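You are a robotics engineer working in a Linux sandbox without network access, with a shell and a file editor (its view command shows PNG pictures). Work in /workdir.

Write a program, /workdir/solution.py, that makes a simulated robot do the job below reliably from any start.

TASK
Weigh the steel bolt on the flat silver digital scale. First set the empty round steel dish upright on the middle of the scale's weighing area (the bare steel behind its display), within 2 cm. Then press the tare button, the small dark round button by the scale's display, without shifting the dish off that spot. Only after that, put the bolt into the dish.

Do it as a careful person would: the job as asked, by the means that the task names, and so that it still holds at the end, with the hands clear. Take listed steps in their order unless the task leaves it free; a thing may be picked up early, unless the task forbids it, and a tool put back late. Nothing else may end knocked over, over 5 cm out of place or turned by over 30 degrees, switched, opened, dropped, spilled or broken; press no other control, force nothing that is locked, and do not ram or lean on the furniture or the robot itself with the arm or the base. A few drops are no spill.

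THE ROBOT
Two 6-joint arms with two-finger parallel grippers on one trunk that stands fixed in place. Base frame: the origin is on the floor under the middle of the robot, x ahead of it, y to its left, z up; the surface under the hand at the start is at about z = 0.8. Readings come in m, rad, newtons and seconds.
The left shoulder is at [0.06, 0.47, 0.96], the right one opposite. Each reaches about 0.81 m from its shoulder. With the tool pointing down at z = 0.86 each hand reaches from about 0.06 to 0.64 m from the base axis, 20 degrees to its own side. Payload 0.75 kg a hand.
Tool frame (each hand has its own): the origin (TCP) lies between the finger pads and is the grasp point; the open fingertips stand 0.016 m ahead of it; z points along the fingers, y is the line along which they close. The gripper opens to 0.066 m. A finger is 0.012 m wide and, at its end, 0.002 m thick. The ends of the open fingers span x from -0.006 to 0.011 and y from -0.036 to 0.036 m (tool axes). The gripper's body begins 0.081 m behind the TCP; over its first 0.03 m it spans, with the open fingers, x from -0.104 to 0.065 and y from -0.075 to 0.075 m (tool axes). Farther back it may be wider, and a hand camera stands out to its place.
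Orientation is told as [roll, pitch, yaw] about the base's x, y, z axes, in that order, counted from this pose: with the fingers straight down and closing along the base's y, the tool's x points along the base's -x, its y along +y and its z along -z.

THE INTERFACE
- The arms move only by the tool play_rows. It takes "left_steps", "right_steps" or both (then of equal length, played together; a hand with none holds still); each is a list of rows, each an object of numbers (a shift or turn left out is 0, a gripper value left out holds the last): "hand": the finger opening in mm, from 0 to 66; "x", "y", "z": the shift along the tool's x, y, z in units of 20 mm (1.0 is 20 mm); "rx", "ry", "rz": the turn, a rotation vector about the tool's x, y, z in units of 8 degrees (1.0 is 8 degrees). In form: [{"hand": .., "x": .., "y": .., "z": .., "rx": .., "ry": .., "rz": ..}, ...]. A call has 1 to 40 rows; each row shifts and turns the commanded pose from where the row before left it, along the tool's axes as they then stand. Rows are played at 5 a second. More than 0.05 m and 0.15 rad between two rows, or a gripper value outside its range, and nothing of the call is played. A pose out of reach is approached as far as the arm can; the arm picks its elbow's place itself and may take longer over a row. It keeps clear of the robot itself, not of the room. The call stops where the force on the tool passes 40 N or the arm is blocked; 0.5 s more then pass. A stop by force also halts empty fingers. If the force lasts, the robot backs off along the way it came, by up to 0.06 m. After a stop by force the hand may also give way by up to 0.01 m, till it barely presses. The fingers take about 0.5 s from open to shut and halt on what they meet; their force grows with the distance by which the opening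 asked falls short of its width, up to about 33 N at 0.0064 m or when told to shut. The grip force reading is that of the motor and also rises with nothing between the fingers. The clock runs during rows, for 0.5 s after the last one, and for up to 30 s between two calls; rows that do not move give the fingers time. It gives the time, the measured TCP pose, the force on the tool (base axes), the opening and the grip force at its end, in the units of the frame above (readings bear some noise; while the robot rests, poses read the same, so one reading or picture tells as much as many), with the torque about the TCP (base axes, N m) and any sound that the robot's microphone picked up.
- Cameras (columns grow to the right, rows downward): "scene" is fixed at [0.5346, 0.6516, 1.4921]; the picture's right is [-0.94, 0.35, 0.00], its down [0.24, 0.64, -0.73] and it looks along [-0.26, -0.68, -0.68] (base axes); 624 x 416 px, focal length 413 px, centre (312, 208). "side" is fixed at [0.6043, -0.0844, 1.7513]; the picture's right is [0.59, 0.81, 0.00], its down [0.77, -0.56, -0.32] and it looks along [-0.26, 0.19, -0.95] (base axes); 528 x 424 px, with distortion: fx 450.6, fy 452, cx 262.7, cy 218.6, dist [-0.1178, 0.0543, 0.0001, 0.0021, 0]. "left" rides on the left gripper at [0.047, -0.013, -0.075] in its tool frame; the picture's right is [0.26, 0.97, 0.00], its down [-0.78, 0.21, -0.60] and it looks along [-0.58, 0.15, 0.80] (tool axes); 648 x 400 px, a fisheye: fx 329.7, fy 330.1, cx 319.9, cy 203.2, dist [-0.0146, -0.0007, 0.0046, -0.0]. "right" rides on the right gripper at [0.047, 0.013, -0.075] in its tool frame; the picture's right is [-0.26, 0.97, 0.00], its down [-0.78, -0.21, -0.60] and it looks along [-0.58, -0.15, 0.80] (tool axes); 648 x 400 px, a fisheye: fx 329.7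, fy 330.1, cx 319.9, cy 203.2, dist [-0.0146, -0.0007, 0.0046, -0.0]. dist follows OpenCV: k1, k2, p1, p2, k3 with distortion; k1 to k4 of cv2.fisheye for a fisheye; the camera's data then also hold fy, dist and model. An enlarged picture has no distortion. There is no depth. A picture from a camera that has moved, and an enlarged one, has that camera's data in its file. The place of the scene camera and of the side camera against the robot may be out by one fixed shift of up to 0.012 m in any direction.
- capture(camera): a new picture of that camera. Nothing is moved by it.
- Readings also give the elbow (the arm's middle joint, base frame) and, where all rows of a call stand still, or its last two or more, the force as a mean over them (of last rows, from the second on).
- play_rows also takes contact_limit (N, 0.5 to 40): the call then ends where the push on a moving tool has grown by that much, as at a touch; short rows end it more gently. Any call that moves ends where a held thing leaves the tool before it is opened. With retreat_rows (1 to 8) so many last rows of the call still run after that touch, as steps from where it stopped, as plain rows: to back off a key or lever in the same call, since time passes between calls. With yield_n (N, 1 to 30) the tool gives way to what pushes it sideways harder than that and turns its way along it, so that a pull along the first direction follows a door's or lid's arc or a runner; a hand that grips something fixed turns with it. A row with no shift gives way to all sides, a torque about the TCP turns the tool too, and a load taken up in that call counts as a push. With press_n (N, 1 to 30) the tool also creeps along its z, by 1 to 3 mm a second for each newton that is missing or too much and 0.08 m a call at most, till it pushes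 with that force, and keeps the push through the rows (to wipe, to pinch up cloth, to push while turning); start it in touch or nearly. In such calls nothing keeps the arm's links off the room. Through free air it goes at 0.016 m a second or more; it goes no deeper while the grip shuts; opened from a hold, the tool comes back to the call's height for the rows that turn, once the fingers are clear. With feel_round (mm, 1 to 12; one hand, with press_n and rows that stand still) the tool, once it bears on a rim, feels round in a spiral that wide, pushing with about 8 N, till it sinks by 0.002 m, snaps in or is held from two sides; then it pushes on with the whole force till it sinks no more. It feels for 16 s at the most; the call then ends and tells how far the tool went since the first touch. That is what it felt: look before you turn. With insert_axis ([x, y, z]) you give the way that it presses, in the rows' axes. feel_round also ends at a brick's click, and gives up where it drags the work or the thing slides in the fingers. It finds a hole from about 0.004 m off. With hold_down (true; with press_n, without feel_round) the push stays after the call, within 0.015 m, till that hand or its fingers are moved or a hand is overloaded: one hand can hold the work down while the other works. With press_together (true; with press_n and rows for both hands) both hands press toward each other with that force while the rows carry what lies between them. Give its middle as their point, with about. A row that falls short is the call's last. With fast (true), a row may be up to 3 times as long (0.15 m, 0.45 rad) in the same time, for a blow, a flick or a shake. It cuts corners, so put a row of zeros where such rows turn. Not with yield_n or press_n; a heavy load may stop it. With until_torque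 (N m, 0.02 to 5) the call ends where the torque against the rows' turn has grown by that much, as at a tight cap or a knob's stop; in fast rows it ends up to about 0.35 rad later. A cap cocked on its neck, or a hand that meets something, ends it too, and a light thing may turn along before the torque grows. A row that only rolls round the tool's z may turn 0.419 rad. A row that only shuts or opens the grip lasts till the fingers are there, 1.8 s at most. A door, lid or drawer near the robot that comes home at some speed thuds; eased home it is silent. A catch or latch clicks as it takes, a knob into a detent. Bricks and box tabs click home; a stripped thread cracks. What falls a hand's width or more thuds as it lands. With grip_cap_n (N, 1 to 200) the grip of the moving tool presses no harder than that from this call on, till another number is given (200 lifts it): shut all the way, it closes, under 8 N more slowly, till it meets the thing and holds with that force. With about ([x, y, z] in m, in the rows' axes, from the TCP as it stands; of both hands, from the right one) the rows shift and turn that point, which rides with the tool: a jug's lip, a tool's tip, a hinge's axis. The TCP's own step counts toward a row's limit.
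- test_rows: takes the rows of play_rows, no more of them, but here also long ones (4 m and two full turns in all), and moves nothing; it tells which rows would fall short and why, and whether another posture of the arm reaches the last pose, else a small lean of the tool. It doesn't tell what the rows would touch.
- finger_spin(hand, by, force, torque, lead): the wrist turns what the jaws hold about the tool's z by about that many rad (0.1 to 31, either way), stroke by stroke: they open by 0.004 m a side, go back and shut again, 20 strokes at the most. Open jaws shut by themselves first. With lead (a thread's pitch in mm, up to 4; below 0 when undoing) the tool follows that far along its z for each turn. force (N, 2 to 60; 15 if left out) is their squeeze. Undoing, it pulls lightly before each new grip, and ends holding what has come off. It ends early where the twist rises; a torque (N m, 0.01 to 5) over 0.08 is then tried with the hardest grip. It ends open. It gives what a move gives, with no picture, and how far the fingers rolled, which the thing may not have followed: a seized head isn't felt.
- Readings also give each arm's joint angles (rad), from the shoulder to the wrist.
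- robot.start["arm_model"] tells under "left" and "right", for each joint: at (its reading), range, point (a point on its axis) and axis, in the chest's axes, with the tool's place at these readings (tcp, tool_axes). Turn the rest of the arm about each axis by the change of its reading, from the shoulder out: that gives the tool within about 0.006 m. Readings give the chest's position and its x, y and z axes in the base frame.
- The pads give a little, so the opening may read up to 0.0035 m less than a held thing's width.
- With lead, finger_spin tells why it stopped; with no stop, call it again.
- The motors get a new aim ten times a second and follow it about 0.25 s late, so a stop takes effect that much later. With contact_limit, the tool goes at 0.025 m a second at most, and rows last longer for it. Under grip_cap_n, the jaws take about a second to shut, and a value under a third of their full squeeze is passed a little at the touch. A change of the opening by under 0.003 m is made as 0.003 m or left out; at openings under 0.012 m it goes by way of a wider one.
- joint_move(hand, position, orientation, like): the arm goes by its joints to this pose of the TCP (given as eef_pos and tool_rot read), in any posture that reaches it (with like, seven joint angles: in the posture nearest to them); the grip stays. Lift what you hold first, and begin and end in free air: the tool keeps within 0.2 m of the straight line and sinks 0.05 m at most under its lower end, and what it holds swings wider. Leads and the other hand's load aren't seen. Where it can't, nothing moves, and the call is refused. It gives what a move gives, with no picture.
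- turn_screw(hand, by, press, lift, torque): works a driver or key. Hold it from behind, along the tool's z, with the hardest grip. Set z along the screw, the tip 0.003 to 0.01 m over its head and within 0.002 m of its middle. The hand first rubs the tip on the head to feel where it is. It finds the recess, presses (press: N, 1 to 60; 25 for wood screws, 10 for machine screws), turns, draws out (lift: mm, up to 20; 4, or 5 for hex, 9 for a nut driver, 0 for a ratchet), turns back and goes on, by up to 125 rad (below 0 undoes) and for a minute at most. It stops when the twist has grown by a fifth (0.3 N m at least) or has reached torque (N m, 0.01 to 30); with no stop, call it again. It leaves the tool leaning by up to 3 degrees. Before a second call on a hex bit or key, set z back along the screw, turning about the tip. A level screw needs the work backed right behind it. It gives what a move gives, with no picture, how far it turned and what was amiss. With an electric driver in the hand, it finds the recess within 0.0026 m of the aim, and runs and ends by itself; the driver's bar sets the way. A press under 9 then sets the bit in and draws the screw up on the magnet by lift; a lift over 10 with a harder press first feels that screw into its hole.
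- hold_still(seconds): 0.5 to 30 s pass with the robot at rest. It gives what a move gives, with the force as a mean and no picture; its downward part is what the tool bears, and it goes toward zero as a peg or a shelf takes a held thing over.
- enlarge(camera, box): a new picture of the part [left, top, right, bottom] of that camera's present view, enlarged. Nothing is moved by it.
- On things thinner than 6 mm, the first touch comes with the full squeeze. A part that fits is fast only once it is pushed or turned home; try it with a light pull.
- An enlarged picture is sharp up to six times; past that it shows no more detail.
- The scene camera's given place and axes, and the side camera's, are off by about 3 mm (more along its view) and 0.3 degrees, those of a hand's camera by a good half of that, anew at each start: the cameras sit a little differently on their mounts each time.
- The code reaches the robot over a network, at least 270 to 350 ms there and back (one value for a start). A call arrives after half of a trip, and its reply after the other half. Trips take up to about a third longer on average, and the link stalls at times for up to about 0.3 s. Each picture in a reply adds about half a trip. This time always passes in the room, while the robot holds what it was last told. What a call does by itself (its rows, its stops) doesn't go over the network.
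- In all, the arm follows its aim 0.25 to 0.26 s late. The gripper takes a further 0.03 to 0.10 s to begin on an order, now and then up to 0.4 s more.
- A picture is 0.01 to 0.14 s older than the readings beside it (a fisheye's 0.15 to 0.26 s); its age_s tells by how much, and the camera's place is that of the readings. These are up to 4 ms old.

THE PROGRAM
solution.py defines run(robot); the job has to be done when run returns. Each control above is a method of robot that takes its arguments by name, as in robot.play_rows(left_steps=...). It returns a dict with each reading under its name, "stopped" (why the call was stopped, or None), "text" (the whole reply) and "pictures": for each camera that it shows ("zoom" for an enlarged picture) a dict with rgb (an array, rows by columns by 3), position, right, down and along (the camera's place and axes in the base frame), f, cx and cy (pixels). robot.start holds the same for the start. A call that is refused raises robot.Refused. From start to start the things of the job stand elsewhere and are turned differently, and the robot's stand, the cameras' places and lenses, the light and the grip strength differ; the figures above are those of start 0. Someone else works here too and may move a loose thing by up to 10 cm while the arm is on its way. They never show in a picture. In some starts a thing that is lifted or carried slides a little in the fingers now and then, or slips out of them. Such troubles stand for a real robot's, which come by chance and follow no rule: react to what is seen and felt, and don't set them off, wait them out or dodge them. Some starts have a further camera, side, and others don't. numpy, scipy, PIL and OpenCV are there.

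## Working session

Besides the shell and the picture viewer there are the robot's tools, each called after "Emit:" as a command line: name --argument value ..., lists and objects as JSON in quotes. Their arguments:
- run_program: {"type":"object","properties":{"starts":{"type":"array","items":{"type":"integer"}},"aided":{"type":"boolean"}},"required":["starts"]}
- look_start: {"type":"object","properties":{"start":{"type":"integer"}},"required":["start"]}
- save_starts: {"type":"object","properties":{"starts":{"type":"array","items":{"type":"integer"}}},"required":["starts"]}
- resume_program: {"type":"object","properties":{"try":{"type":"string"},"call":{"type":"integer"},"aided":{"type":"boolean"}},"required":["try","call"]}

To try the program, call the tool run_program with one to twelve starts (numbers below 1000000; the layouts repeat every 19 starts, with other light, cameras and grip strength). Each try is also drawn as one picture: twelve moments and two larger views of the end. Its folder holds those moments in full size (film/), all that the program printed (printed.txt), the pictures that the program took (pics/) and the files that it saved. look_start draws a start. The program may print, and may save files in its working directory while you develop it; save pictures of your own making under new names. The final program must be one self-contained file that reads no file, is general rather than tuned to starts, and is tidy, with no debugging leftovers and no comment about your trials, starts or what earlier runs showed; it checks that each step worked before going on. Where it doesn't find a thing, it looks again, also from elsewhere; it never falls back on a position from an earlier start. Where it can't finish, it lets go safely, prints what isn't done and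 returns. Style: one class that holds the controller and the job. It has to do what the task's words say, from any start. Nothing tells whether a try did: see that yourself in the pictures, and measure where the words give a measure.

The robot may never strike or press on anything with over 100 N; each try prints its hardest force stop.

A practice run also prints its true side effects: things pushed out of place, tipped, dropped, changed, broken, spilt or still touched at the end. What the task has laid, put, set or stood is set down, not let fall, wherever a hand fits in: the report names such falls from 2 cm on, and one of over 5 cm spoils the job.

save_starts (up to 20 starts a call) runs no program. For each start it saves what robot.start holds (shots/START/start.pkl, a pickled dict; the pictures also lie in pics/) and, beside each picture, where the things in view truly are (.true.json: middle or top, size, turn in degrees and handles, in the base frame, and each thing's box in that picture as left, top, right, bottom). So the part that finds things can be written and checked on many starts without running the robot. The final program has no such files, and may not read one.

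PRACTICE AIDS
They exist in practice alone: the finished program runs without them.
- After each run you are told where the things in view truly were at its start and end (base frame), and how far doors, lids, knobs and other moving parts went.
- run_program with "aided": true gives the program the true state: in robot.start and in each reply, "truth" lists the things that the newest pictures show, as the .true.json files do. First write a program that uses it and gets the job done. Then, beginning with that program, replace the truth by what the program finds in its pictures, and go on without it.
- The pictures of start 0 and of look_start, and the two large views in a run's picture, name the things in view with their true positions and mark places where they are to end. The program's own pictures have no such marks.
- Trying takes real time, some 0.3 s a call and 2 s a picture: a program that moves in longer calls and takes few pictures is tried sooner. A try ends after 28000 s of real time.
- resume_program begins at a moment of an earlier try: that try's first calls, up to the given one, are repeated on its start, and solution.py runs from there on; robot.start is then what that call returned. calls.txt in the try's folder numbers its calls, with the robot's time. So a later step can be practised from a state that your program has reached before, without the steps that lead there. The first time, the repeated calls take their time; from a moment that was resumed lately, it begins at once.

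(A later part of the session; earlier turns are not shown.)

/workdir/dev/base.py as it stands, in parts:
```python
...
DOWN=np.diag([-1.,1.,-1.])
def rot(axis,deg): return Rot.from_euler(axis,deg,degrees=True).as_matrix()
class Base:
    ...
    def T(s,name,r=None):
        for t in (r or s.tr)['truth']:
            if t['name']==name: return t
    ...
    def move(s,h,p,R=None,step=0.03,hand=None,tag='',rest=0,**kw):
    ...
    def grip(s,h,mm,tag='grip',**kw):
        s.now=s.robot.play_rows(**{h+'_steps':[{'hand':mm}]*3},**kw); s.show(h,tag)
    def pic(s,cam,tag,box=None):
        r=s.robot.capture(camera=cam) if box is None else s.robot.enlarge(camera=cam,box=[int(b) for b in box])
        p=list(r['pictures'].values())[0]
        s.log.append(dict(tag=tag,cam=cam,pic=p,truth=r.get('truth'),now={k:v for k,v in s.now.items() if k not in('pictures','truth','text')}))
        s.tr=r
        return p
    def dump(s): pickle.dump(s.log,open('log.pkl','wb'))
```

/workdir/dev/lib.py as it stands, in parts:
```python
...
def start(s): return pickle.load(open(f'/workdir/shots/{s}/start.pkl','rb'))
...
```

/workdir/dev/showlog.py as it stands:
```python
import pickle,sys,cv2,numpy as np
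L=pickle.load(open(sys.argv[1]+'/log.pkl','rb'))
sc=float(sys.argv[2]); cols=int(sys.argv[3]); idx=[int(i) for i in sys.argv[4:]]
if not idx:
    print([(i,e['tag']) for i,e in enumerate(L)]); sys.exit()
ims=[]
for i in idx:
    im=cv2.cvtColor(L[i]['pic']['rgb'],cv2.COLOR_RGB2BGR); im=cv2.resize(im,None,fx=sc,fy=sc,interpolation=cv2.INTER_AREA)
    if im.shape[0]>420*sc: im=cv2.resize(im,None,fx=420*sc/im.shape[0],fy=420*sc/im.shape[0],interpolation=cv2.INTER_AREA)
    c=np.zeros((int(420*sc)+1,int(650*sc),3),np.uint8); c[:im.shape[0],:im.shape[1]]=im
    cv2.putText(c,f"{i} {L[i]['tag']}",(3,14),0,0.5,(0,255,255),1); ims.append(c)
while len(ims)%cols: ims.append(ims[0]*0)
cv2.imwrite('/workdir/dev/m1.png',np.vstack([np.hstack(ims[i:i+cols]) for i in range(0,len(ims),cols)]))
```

View /workdir/dev/m1.png

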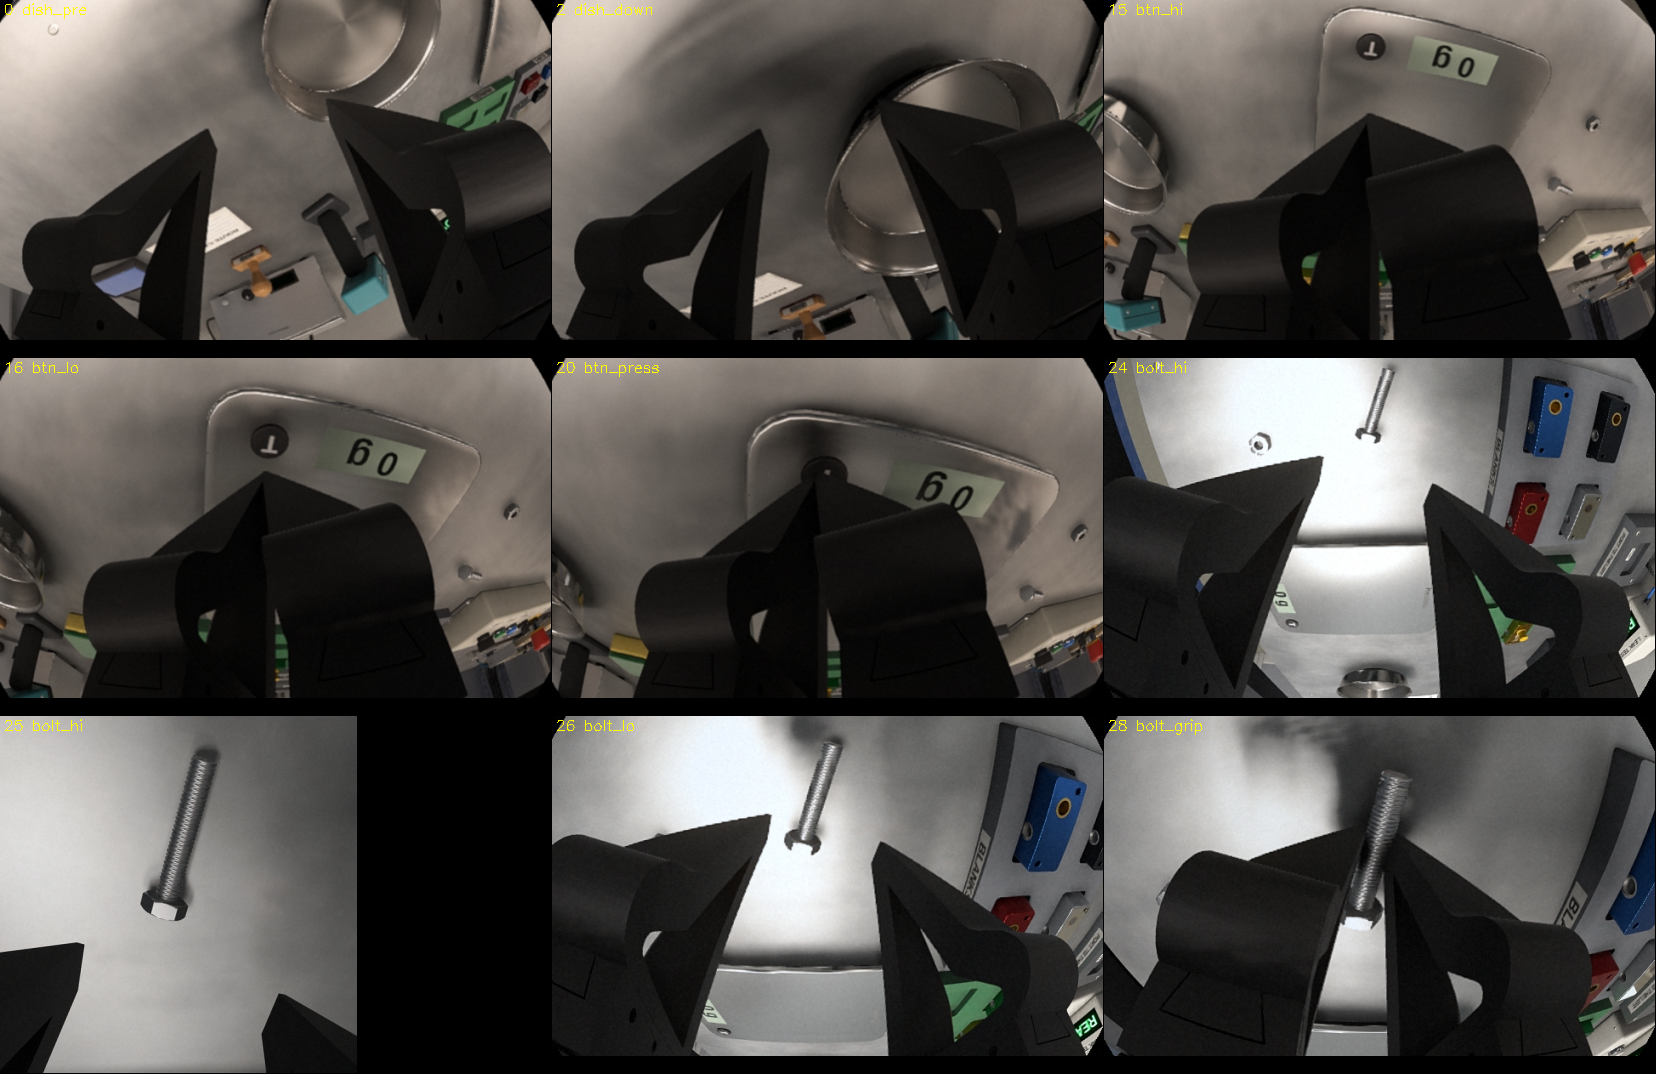

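```bash
cd /workdir; cat > dev/exp2.py <<'E'
def run(robot):
    s=Base(robot); s.tr=robot.start
    def P(name,key='centre'):
        t=s.T(name)
        if t is None:
            s.pic('scene','find'); t=s.T(name)
        if t is None:
            s.pic('side','find'); t=s.T(name)
        return np.array(t[key])
    def zoom(cam,X,r,tag):
        p=robot.start['pictures'][cam]
        c=(X-p['position'])@np.array([p['right'],p['down'],p['along']]).T
        u,v=p['f']*c[0]/c[2]+p['cx'],p['f']*c[1]/c[2]+p['cy']; w=p['f']*r/c[2]; H,W=p['rgb'].shape[:2]
        try: s.pic(cam,tag,[max(0,u-w),max(0,v-w*.7),min(W,u+w),min(H,v+w*.7)])
        except robot.Refused as e: print(e)
    def st(n):
        t=s.T(n); print('   ',n,t and (t['centre'],t.get('tilt'),t.get('now')))
    dish=P('steel parts dish'); pan=P('parts scale pan','top'); btn=P('parts scale tare button')+[0,0,0.002]
    s.move('left',[0.24,0.40,1.06],DOWN,tag='park',rest=3)
    s.move('right',[0.24,-0.36,1.06],DOWN,tag='park',rest=3)
    s.pic('scene','parked'); s.pic('side','parked'); s.pic('left','parked'); s.pic('right','parked')
    zoom('scene',pan-[0.02,0,0],0.2,'z_scale'); zoom('scene',dish,0.16,'z_dish'); zoom('scene',pan+[-0.02,0.22,-0.01],0.22,'z_bolt')
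    R=rot('x',14)@rot('y',-20)@DOWN
    for att in range(3):
        dish=P('steel parts dish')
        g=np.array([dish[0],dish[1]-0.070,dish[2]+0.013])
        s.move('right',g+[-0.05,0,0.09],R,hand=45,tag='pre',rest=3); s.pic('right','dish_pre')
        for k in range(3):
            s.move('right',g+[-0.02,-0.005,0.045],R,tag='pre2',rest=3); s.pic('right','dish_pre2')
            d2=P('steel parts dish')
            if np.linalg.norm(d2-dish)<0.005: break
            dish=d2; g=np.array([dish[0],dish[1]-0.070,dish[2]+0.013]); print('moved')
        s.move('right',g-[0,0,0.003],R,step=0.01,tag='down',rest=2); st('steel parts dish')
        s.grip('right',0); s.pic('right','dish_grip'); st('steel parts dish')
        s.move('right',g+[0,0,0.05],R,step=0.01,tag='lift')
        s.move('right',g+[0,0,0.05],R,step=0.01,tag='wait',rest=2)
        s.move('right',g+[0,0,0.05],R,step=0.01,tag='wait',rest=2); s.pic('right','dish_lift'); st('steel parts dish')
        q=np.array([pan[0],pan[1]-0.07,0.852])
        s.move('right',q+[0,0,0.03],R,step=0.02,tag='carry',rest=2); s.pic('right','dish_over');  st('steel parts dish')
        if s.T('steel parts dish') and np.linalg.norm(np.array(s.T('steel parts dish')['centre'])[:2]-pan[:2])<0.03: break
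    for dz in (0.005,-0.003,-0.011):
        s.move('right',q+[0,0,dz],R,step=0.005,tag='lower',rest=1)
    zoom('scene',pan-[0.02,0,0],0.2,'z_held'); st('steel parts dish')
    s.grip('right',35)
    s.move('right',q-R[:,2]*0.07,R,step=0.015,tag='up',rest=3); s.pic('right','dish_up'); st('steel parts dish')
    R=rot('z',28)@rot('y',-8)@DOWN
    s.move('right',btn+[-0.03,-0.015,0.16],R,hand=66,tag='btn',rest=3); s.pic('right','check')
    zoom('scene',pan-[0.02,0,0],0.2,'z_placed')
    s.move('right',btn+[0,0,0.08],R,hand=0,tag='btn',rest=3); s.pic('right','btn_hi')
    s.move('right',btn+[0,0,0.035],R,tag='btn',rest=3); s.pic('right','btn_lo')
    s.move('right',btn+[0,0,-0.003],R,step=0.005,tag='press',rest=2); s.pic('right','btn_press'); st('parts scale tare button')
    s.move('right',btn+[0,0,0.08],R,tag='btn',rest=4); s.pic('right','btn_after')
    s.move('right',[0.24,-0.36,1.06],DOWN,hand=66,tag='park')
    for att in range(3):
        bolt=P('bolt'); b=s.T('bolt')
        yaw=(b['yaw']+90+20)%180-90-20
        R=rot('z',yaw)@DOWN
        s.move('left',bolt+[-0.05,0,0.17],DOWN,hand=66,tag='bolt',rest=3); s.pic('left','bolt_far')
        g=np.array([bolt[0],bolt[1],bolt[2]+0.010])
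        s.move('left',g+[0,0,0.09],R,hand=40,tag='bolt',rest=3); s.pic('left','bolt_hi'); s.pic('left','bolt_hiz',[220,0,420,200])
        for k in range(3):
            s.move('left',g+[0,0,0.03],R,tag='bolt',rest=3); s.pic('left','bolt_lo')
            b2=P('bolt')
            if np.linalg.norm(b2-bolt)<0.005: break
            bolt=b2; b=s.T('bolt'); g=bolt+[0,0,0.01]; R=rot('z',(b['yaw']+90+20)%180-90-20)@DOWN; print('moved')
        for dz in (-0.005,-0.011,-0.017):
            s.move('left',g+[0,0,dz],R,step=0.005,tag='down',rest=1)
        s.move('left',g+[0,0,-0.006],R,step=0.005,tag='ease')
        s.grip('left',0); s.pic('left','bolt_grip'); st('bolt')
        s.move('left',g+[0,0,0.085],R,step=0.015,tag='lift',rest=3)
        if s.now['left_opening']<0.003: s.pic('left','bolt_lost'); continue
        q=pan+[0,0,0.014+0.019]
        s.move('left',q+[0,0,0.053],R,step=0.02,tag='carry',rest=2); s.pic('left','bolt_over'); st('bolt')
        if s.now['left_opening']>0.003: break
    for dz in (0.0,-0.006,-0.012,-0.018):
        s.move('left',q+[0,0,dz],R,step=0.005,tag='down',rest=1)
    s.pic('left','bolt_lower'); st('bolt')
    s.grip('left',30)
    s.move('left',q+[0,0,0.1],R,step=0.015,tag='up',rest=3); s.pic('left','end_over')
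    s.move('left',btn+[-0.03,0.055,0.16],DOWN,hand=66,tag='look',rest=3); s.pic('left','end_check')
    s.move('left',[0.24,0.40,1.06],DOWN,tag='park'); zoom('scene',pan-[0.02,0,0],0.2,'z_end')
    s.dump()
E
cat dev/base.py dev/exp2.py > solution.py
```

```text
(no output)
```

Emit:
run_program --starts '[9]' --aided true

```text
start 9: the program ran to its end; ended at 106 s after 69 calls; force stops 0; side effects: none; picture: runs/004_start9/film.png
truly, at the start (base frame, m): steel parts dish middle [0.467, -0.234, 0.821], turned -38.0 degrees; parts scale pan top [0.479, 0.1, 0.818], turned -90.0 degrees; parts scale tare button middle [0.375, 0.045, 0.819], slid to -0.0 (shut 0.0, open 0.002); bolt middle [0.558, 0.302, 0.809], turned -125.0 degrees; screw dish top [0.467, -0.234, 0.814], turned -38.0 degrees; parts scale middle [0.461, 0.1, 0.809], turned -90.0 degrees; nut middle [0.401, 0.29, 0.804], turned -90.0 degrees; valve housing middle [0.636, 0.222, 0.819], turned -89.0 degrees; cell lamp switch middle [0.545, 0.432, 0.867], turned to 90.0 degrees (shut 0.0, open 90.0); code reader middle [0.685, -0.249, 0.883], turned -160.0 degrees; valve housing middle [0.634, 0.316, 0.819], turned -88.0 degrees; part tray middle [0.673, 0.05, 0.808], turned -92.0 degrees; sponge middle [0.671, -0.14, 0.816]; dust plug middle [0.709, 0.109, 0.835], turned -92.0 degrees; route card middle [0.54, -0.42, 0.801], turned -87.0 degrees; part tray middle [0.671, 0.27, 0.808], turned -88.0 degrees
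truly, at the end (base frame, m): steel parts dish middle [0.478, 0.095, 0.839], turned -31.0 degrees; parts scale pan top [0.479, 0.1, 0.818], turned -90.0 degrees; parts scale tare button middle [0.375, 0.045, 0.819], slid to -0.0 (shut 0.0, open 0.002); bolt middle [0.481, 0.098, 0.841], turned -126.0 degrees; screw dish top [0.478, 0.095, 0.832], turned -31.0 degrees; nut middle [0.401, 0.29, 0.804], turned -90.0 degrees; cell lamp switch middle [0.545, 0.432, 0.867], turned to 90.0 degrees (shut 0.0, open 90.0); start button middle [0.545, 0.482, 0.862], slid to -0.0 (shut 0.0, open 0.004); reset button middle [0.545, 0.528, 0.862], slid to -0.0 (shut 0.0, open 0.004); shuttle switch middle [0.545, 0.582, 0.867], turned to 0.0 degrees (shut 0.0, open 90.0); route card middle [0.54, -0.42, 0.801], turned -87.0 degrees; bench emergency stop middle [0.553, 0.645, 0.899], slid to 0.0 (shut 0.0, open 0.007); tools drawer middle [0.384, -0.449, 0.647], slid to 0.0 (shut 0.0, open 0.4); parts scale middle [0.461, 0.1, 0.809], turned -90.0 degrees
truly, parts that move: parts scale tare button slides from 0 (shut) to 2 (open) mm: -0 at the start, -0 to 2 on the way, -0 at the end; cell lamp switch turns from 0 (shut) to 90 (open) degrees: 90 at the start, 90 to 90 on the way, 90 at the end; start button slides from 0 (shut) to 4 (open) mm: -0 at the start, -0 to -0 on the way, -0 at the end; reset button slides from 0 (shut) to 4 (open) mm: -0 at the start, -0 to -0 on the way, -0 at the end; shuttle switch turns from 0 (shut) to 90 (open) degrees: 0 at the start, 0 to 0 on the way, 0 at the end; bench emergency stop slides from 0 (shut) to 7 (open) mm: 0 at the start, 0 to 0 on the way, 0 at the end; tools drawer slides from 0 (shut) to 400 (open) mm: 0 at the start, 0 to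 0 on the way, 0 at the end; ultrasonic bath timer knob turns from 0 (shut) to 270 (open) degrees: 0 at the start, 0 to 0 on the way, 0 at the end
 7.5, 5.2] op=0.0658 g=0.0 None []
bolt       t=63.3 p=[0.507  0.3019 0.9824] lag=[-1.  -0.1  3.4] rlag=[-0.7 -0.1 -0.1] F=[-19.3, 6.8, -6.5] op=0.066 g=0.1 None []
bolt       t=66.8 p=[0.556  0.2998 0.9113] lag=[-2.  -2.2  2.3] rlag=[-0.4  0.5 -0.5] F=[-21.1, 7.7, -1.3] op=0.04 g=0.1 None []
bolt       t=69.6 p=[0.5603 0.2986 0.8545] lag=[ 2.3 -3.4  5.5] rlag=[-0.7 -0.3 -0.4] F=[3.5, -1.6, 6.3] op=0.04 g=0.1 None []
down       t=72.7 p=[0.5606 0.2984 0.8203] lag=[ 2.6 -3.6  6.3] rlag=[-0.6 -0.4 -0.2] F=[4.7, -1.2, 6.0] op=0.04 g=0.1 None []
down       t=74.2 p=[0.5611 0.2983 0.8168] lag=[ 3.1 -3.7  8.8] rlag=[-0.6 -0.4 -0.2] F=[1.5, -0.6, 8.9] op=0.04 g=0.2 None []
down       t=75.6 p=[0.5616 0.2981 0.8167] lag=[ 3.6 -3.9 14.7] rlag=[-0.8 -0.6 -0.2] F=[2.8, -0.4, 17.1] op=0.0408 g=3.3 None []
ease       t=77.1 p=[0.5609 0.2984 0.8168] lag=[ 2.9 -3.6  3.8] rlag=[-0.6 -0.4 -0.3] F=[-0.4, -0.4, 4.3] op=0.0398 g=0.1 None []
grip       t=78.7 p=[0.5603 0.2987 0.8168] lag=[ 2.3 -3.3  3.8] rlag=[-0.7 -0.2 -0.3] F=[6.6, -1.8, 6.3] op=0.0083 g=33.1 None []
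    bolt ([0.563, 0.3, 0.809], 2, None)
lift       t=82.0 p=[0.5548 0.3012 0.8813] lag=[ -3.2  -0.8 -22.7] rlag=[ 0.2  2.5 -0.3] F=[-0.8, 0.2, -8.9] op=0.0083 g=32.6 None []
carry      t=85.5 p=[0.4797 0.1016 0.9069] lag=[0.7 1.6 2.9] rlag=[-0.5  0.  -0.2] F=[-17.7, 16.0, -3.3] op=0.0083 g=32.7 None []
    bolt ([0.482, 0.102, 0.898], 4, None)
down       t=89.2 p=[0.4802 0.0981 0.8581] lag=[ 1.2 -1.9  7.1] rlag=[-0.7 -0.3 -0.2] F=[3.8, -4.1, 5.4] op=0.0083 g=32.9 None []
down       t=90.6 p=[0.4798 0.0984 0.8517] lag=[ 0.8 -1.6  6.7] rlag=[-0.7 -0.3 -0.2] F=[4.3, -5.1, 4.7] op=0.0083 g=33.1 None []
down       t=92.0 p=[0.4807 0.0979 0.8496] lag=[ 1.7 -2.1 10.6] rlag=[-0.8 -0.4 -0.2] F=[5.7, -4.5, 10.7] op=0.0083 g=32.9 None []
down       t=93.5 p=[0.481  0.0978 0.8494] lag=[ 2.  -2.2 16.4] rlag=[-0.9 -0.6 -0.3] F=[10.8, -9.4, 17.9] op=0.0083 g=33.0 None []
    bolt ([0.483, 0.098, 0.841], 5, None)
grip       t=95.6 p=[0.4835 0.0959 0.85  ] lag=[ 4.5 -4.1 17. ] rlag=[-1.3 -1.2 -0.2] F=[10.0, -8.5, 15.3] op=0.0304 g=0.1 None []
up         t=98.6 p=[0.4791 0.1001 0.9387] lag=[  0.1   0.1 -12.3] rlag=[ 0.7  1.1 -0.2] F=[-9.8, 9.9, -8.0] op=0.0304 g=0.1 None []
look       t=102.2 p=[0.3467 0.0996 0.9701] lag=[  1.7  -0.4 -10.9] rlag=[1.2 1.  0.5] F=[13.6, -17.5, 2.3] op=0.066 g=0.1 None []
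park       t=105.7 p=[0.2408 0.3994 1.0599] lag=[ 0.8 -0.6 -0.1] rlag=[-0.7 -0.2 -0.2] F=[9.7, -3.5, 5.9] op=0.066 g=0.1 None []
```

```bash
cd /workdir; cut -c1-200 runs/*_start9/printed.txt | sed "s/None \[\]//; s/  */ /g"
```

```text
park t=3.3 p=[0.2427 0.4 1.0583] lag=[ 2.7 0. -1.7] rlag=[-0.6 -0.1 -0. ] F=[10.1, -5.4, 5.5] op=0.066 g=0.0 
park t=6.3 p=[ 0.2418 -0.3591 1.0597] lag=[ 1.8 0.9 -0.3] rlag=[ 0.4 -0.2 -0.3] F=[9.4, 7.7, 5.3] op=0.066 g=0.1 
pre t=12.8 p=[ 0.415 -0.3027 0.9268] lag=[-2. 1.3 2.8] rlag=[ 0.5 -0.1 0.2] F=[-5.6, -1.9, 3.9] op=0.045 g=0.0 
pre2 t=15.2 p=[ 0.4433 -0.3084 0.8798] lag=[-3.7 0.6 0.8] rlag=[0.3 0.3 0. ] F=[-13.0, -3.4, 2.1] op=0.045 g=0.0 
down t=18.1 p=[ 0.4629 -0.3019 0.8337] lag=[-4.1 2.1 2.7] rlag=[ 0.3 0.4 -0.1] F=[-12.8, -4.4, 4.5] op=0.045 g=0.1 
 steel parts dish ([0.467, -0.234, 0.821], 0, None)
grip t=19.9 p=[ 0.464 -0.3006 0.8343] lag=[-3. 3.4 3.3] rlag=[ 0.6 0.3 -0. ] F=[-10.4, -3.0, 5.8] op=0.0042 g=33.0 
 steel parts dish ([0.467, -0.236, 0.821], 0, None)
lift t=22.5 p=[ 0.4592 -0.3042 0.8658] lag=[ -7.8 -0.2 -18.2] rlag=[-0.5 2.6 0.5] F=[-1.4, 0.4, -15.2] op=0.0039 g=32.8 
wait t=23.9 p=[ 0.4597 -0.3042 0.8668] lag=[ -7.3 -0.2 -17.2] rlag=[-0.4 2.5 0.5] F=[-0.7, 1.3, -14.5] op=0.0039 g=32.9 
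wait t=25.4 p=[ 0.46 -0.304 0.8675] lag=[ -7. 0. -16.5] rlag=[-0.4 2.4 0.4] F=[0.9, 1.5, -13.2] op=0.0039 g=32.9 
 steel parts dish ([0.461, -0.239, 0.846], 7, None)
carry t=30.5 p=[0.477 0.0265 0.8793] lag=[-2. -3.5 -2.7] rlag=[-0.7 0.5 0.3] F=[-22.1, -29.7, -5.8] op=0.0034 g=33.1 
 steel parts dish ([0.476, 0.087, 0.847], 10, None)
lower t=33.2 p=[0.481 0.0304 0.8667] lag=[2. 0.4 9.7] rlag=[ 0.3 -0.2 0. ] F=[2.8, 4.1, 6.6] op=0.0031 g=32.6 
lower t=34.6 p=[0.4819 0.0303 0.8621] lag=[ 2.9 0.3 13.1] rlag=[ 0.5 -0.5 -0.1] F=[4.9, 3.8, 8.8] op=0.0034 g=33.1 
lower t=36.1 p=[0.4827 0.0311 0.8587] lag=[ 3.7 1.1 17.7] rlag=[ 0.8 -0.7 -0.1] F=[4.9, 6.7, 14.0] op=0.0034 g=33.0 
 steel parts dish ([0.481, 0.093, 0.839], 0, None)
grip t=38.2 p=[0.4813 0.0306 0.8496] lag=[2.3 0.6 8.6] rlag=[ 0.4 -0.2 -0.2] F=[4.0, 4.8, 6.3] op=0.0346 g=0.1 
up t=40.8 p=[0.4554 0.0136 0.8954] lag=[ 0.3 -0.5 -20.4] rlag=[-1.3 1. -0. ] F=[18.8, 23.5, -1.8] op=0.0346 g=0.1 
 steel parts dish ([0.481, 0.093, 0.839], 0, None)
btn t=43.9 p=[0.3471 0.0287 0.9852] lag=[ 2.1 -1.3 4.2] rlag=[ 0.2 -0.2 -0.3] F=[-11.6, -23.0, -6.8] op=0.066 g=0.1 
btn t=47.0 p=[0.3738 0.0438 0.9041] lag=[-1.2 -1.2 3.1] rlag=[-0.5 -0.1 -0.3] F=[-17.1, -27.4, -3.8] op=0.0 g=22.4 
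btn t=49.2 p=[0.3771 0.0478 0.8639] lag=[2.1 2.8 7.9] rlag=[ 0.5 -0.4 -0.2] F=[4.1, 7.7, 6.6] op=0.0 g=22.9 
press t=52.6 p=[0.3766 0.047 0.8367] lag=[ 1.6 2. 18.7] rlag=[ 0.9 -0.6 0.1] F=[8.7, 17.1, 18.4] op=0.0 g=22.9 None ['heard: click']
 parts scale tare button ([0.375, 0.045, 0.817], None, 0.002)
btn t=55.3 p=[0.3738 0.0408 0.8842] lag=[ -1.2 -4.2 -16.8] rlag=[-1.5 0.8 -0.2] F=[-6.4, -11.3, -7.4] op=0.0 g=22.7 
park t=59.9 p=[ 0.242 -0.3585 1.0607] lag=[2. 1.5 0.7] rlag=[ 0.4 -0.2 -0.2] F=[9.5, 7.5, 5.2] op=0.0658 g=0.0 
bolt t=63.3 p=[0.507 0.3019 0.9824] lag=[-1. -0.1 3.4] rlag=[-0.7 -0.1 -0.1] F=[-19.3, 6.8, -6.5] op=0.066 g=0.1 
bolt t=66.8 p=[0.556 0.2998 0.9113] lag=[-2. -2.2 2.3] rlag=[-0.4 0.5 -0.5] F=[-21.1, 7.7, -1.3] op=0.04 g=0.1 
bolt t=69.6 p=[0.5603 0.2986 0.8545] lag=[ 2.3 -3.4 5.5] rlag=[-0.7 -0.3 -0.4] F=[3.5, -1.6, 6.3] op=0.04 g=0.1 
down t=72.7 p=[0.5606 0.2984 0.8203] lag=[ 2.6 -3.6 6.3] rlag=[-0.6 -0.4 -0.2] F=[4.7, -1.2, 6.0] op=0.04 g=0.1 
down t=74.2 p=[0.5611 0.2983 0.8168] lag=[ 3.1 -3.7 8.8] rlag=[-0.6 -0.4 -0.2] F=[1.5, -0.6, 8.9] op=0.04 g=0.2 
down t=75.6 p=[0.5616 0.2981 0.8167] lag=[ 3.6 -3.9 14.7] rlag=[-0.8 -0.6 -0.2] F=[2.8, -0.4, 17.1] op=0.0408 g=3.3 
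ease t=77.1 p=[0.5609 0.2984 0.8168] lag=[ 2.9 -3.6 3.8] rlag=[-0.6 -0.4 -0.3] F=[-0.4, -0.4, 4.3] op=0.0398 g=0.1 
grip t=78.7 p=[0.5603 0.2987 0.8168] lag=[ 2.3 -3.3 3.8] rlag=[-0.7 -0.2 -0.3] F=[6.6, -1.8, 6.3] op=0.0083 g=33.1 
 bolt ([0.563, 0.3, 0.809], 2, None)
lift t=82.0 p=[0.5548 0.3012 0.8813] lag=[ -3.2 -0.8 -22.7] rlag=[ 0.2 2.5 -0.3] F=[-0.8, 0.2, -8.9] op=0.0083 g=32.6 
carry t=85.5 p=[0.4797 0.1016 0.9069] lag=[0.7 1.6 2.9] rlag=[-0.5 0. -0.2] F=[-17.7, 16.0, -3.3] op=0.0083 g=32.7 
 bolt ([0.482, 0.102, 0.898], 4, None)
down t=89.2 p=[0.4802 0.0981 0.8581] lag=[ 1.2 -1.9 7.1] rlag=[-0.7 -0.3 -0.2] F=[3.8, -4.1, 5.4] op=0.0083 g=32.9 
down t=90.6 p=[0.4798 0.0984 0.8517] lag=[ 0.8 -1.6 6.7] rlag=[-0.7 -0.3 -0.2] F=[4.3, -5.1, 4.7] op=0.0083 g=33.1 
down t=92.0 p=[0.4807 0.0979 0.8496] lag=[ 1.7 -2.1 10.6] rlag=[-0.8 -0.4 -0.2] F=[5.7, -4.5, 10.7] op=0.0083 g=32.9 
down t=93.5 p=[0.481 0.0978 0.8494] lag=[ 2. -2.2 16.4] rlag=[-0.9 -0.6 -0.3] F=[10.8, -9.4, 17.9] op=0.0083 g=33.0 
 bolt ([0.483, 0.098, 0.841], 5, None)
grip t=95.6 p=[0.4835 0.0959 0.85 ] lag=[ 4.5 -4.1 17. ] rlag=[-1.3 -1.2 -0.2] F=[10.0, -8.5, 15.3] op=0.0304 g=0.1 
up t=98.6 p=[0.4791 0.1001 0.9387] lag=[ 0.1 0.1 -12.3] rlag=[ 0.7 1.1 -0.2] F=[-9.8, 9.9, -8.0] op=0.0304 g=0.1 
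look t=102.2 p=[0.3467 0.0996 0.9701] lag=[ 1.7 -0.4 -10.9] rlag=[1.2 1. 0.5] F=[13.6, -17.5, 2.3] op=0.066 g=0.1 
park t=105.7 p=[0.2408 0.3994 1.0599] lag=[ 0.8 -0.6 -0.1] rlag=[-0.7 -0.2 -0.2] F=[9.7, -3.5, 5.9] op=0.066 g=0.1 
```

```bash
cd /workdir; python3 dev/showlog.py runs/004_start9 1 3;  python3 dev/showlog.py runs/004_start9 0.75 4 2 3 6 7 8 11 12 14 15 16 17 19 20 25 27 28 
```

```text
[(0, 'parked'), (1, 'parked'), (2, 'parked'), (3, 'parked'), (4, 'z_scale'), (5, 'z_dish'), (6, 'z_bolt'), (7, 'dish_pre'), (8, 'dish_pre2'), (9, 'dish_grip'), (10, 'dish_lift'), (11, 'dish_over'), (12, 'z_held'), (13, 'dish_up'), (14, 'check'), (15, 'z_placed'), (16, 'btn_hi'), (17, 'btn_lo'), (18, 'btn_press'), (19, 'btn_after'), (20, 'bolt_far'), (21, 'bolt_hi'), (22, 'bolt_hiz'), (23, 'bolt_lo'), (24, 'bolt_grip'), (25, 'bolt_over'), (26, 'bolt_lower'), (27, 'end_over'), (28, 'end_check'), (29, 'z_end')]
```

View /workdir/dev/m1.png

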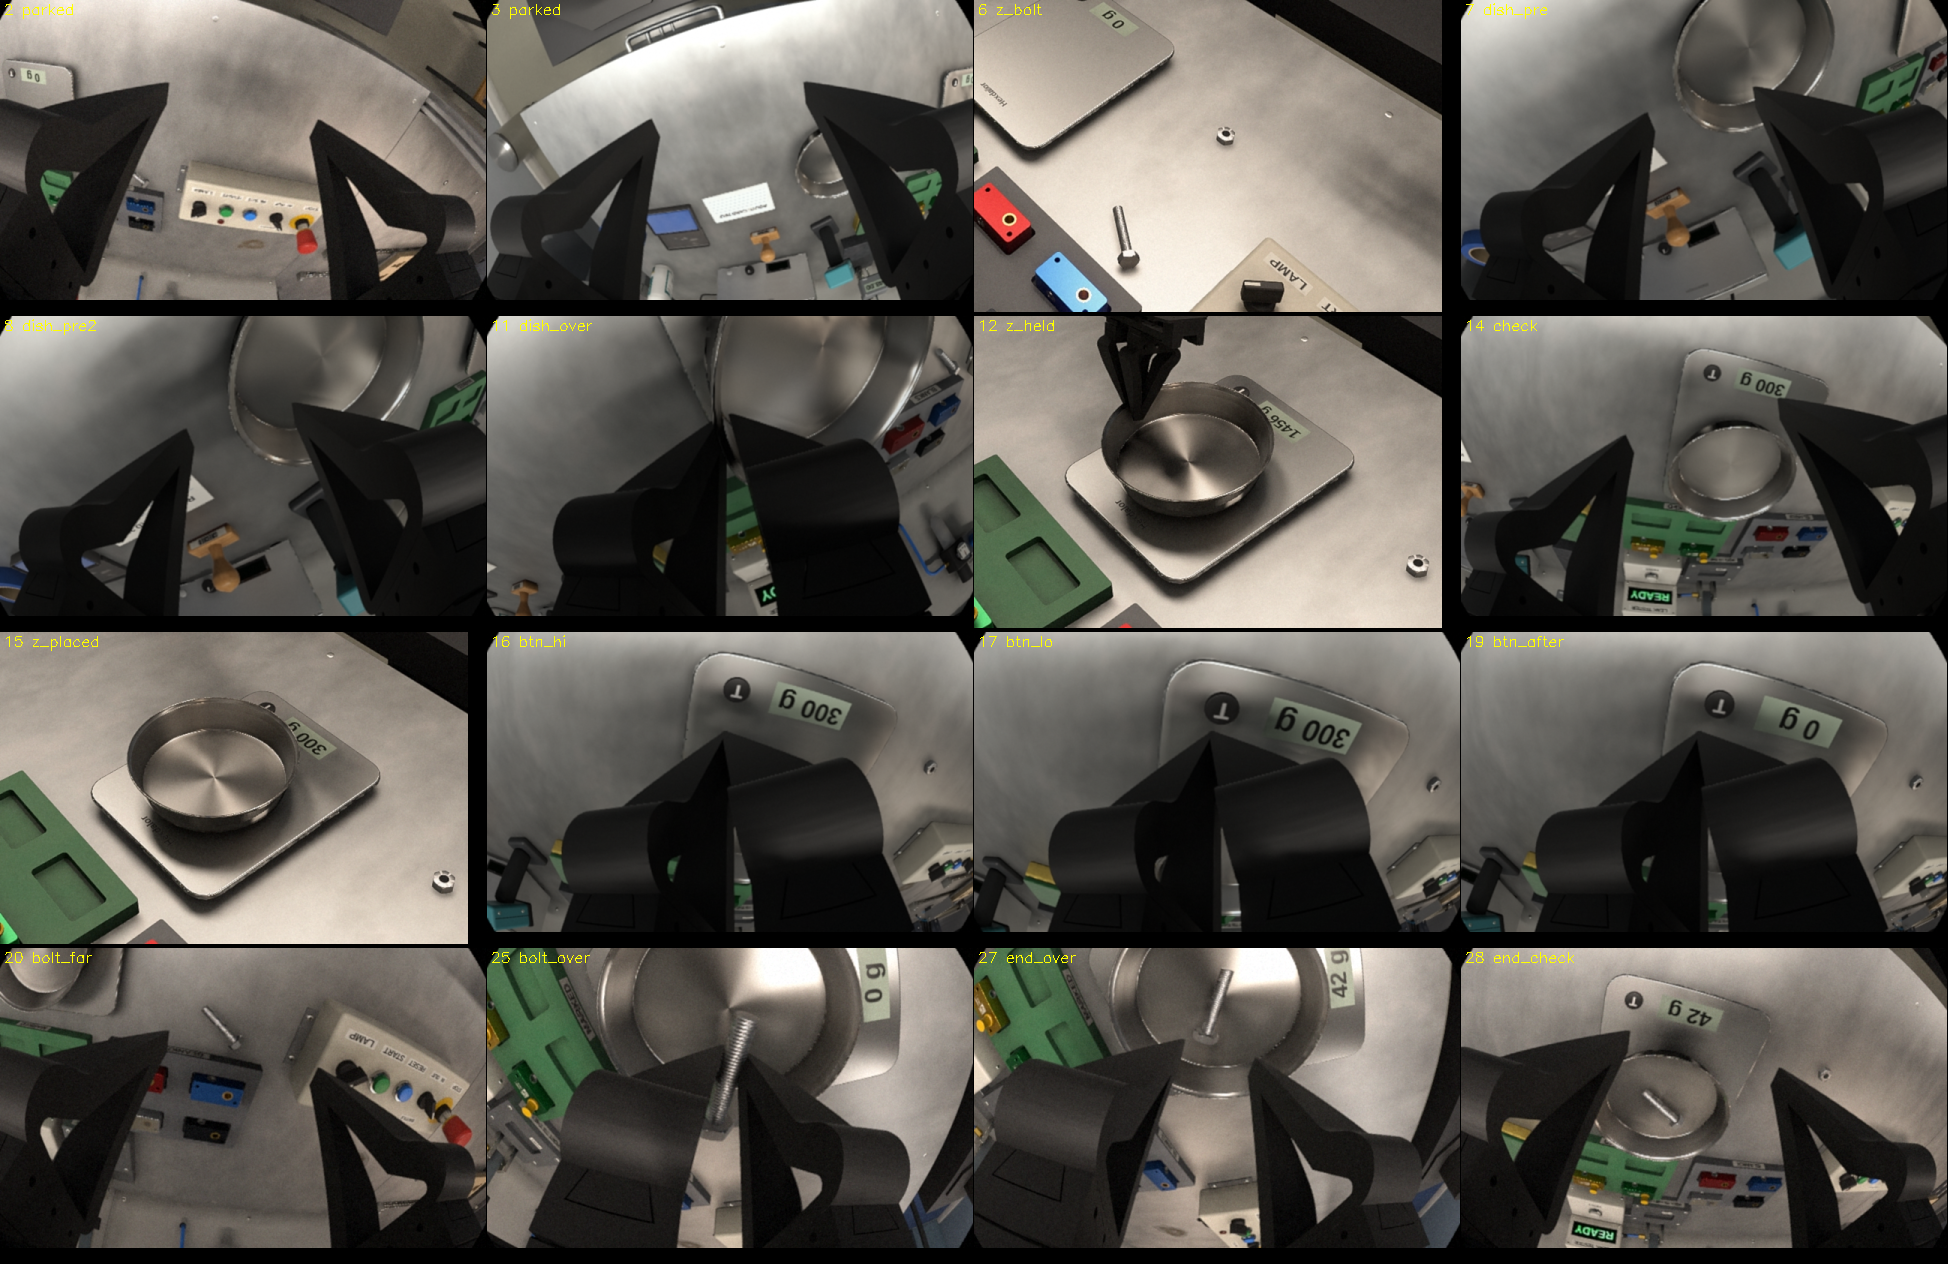

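```bash
cd /workdir; python3 - <<'E'
s=open('dev/exp2.py').read()
s=s.replace("R=rot('x',14)@rot('y',-20)@DOWN\n","roll=[14,20,25][int(abs(dish[0])*1000)%3]; tau=20 if pan[0]>0.4 else 0; print('roll',roll,tau); R=rot('x',roll)@rot('y',-tau)@DOWN\n")
s=s.replace("g+[-0.05,0,0.09],R,hand=45,tag='pre',rest=3","g-R[:,2]*0.13+R[:,0]*0.04+[0,0.04,0],R,hand=45,tag='pre',rest=1")
s=s.replace("g+[-0.02,-0.005,0.045],R","g-R[:,2]*0.048,R")
s=s.replace("""        s.move('right',g+[0,0,0.05],R,step=0.01,tag='lift')
        s.move('right',g+[0,0,0.05],R,step=0.01,tag='wait',rest=2)
        s.move('right',g+[0,0,0.05],R,step=0.01,tag='wait',rest=2); s.pic""","""        s.move('right',g+[0,0,0.062],R,step=0.01,tag='lift'); s.pic""")
s=s.replace("q+[0,0,0.03],R,step=0.02,tag='carry'","q+[0,0,0.036],R,step=0.02,tag='carry'")
s=s.replace("        if s.T('steel parts dish') and np","        if s.now['right_opening']>0.001 and s.T('steel parts dish') and np")
s=s.replace("    zoom('scene',pan-[0.02,0,0],0.2,'z_held'); st","    s.pic('right','held'); st")
s=s.replace("    zoom('scene',pan-[0.02,0,0],0.2,'z_placed')\n","    s.pic('right','checkz',[190,10,470,290])\n")
s=s.replace(" s.pic('right','btn_press'); st('parts scale tare button')","")
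s=s.replace("s.pic('left','bolt_lower'); st('bolt')","")
s=s.replace("    s.dump()","    s.dump(); print('\\n'*60)")
s=s.replace("s.pic('left','parked'); s.pic('right','parked')","zoom('scene',np.array([0.24,0.40,1.09]),0.12,'fingers') if False else None")
s=s.replace("s.pic('left','bolt_hiz',[220,0,420,200])","s.pic('left','bolt_hiz',[220,0,420,200]); zoom('scene',g+[0,0,0.12],0.14,'fingers')")
open('dev/exp2.py','w').write(s)
E
cat dev/base.py dev/exp2.py > solution.py
```

```text
(no output)
```

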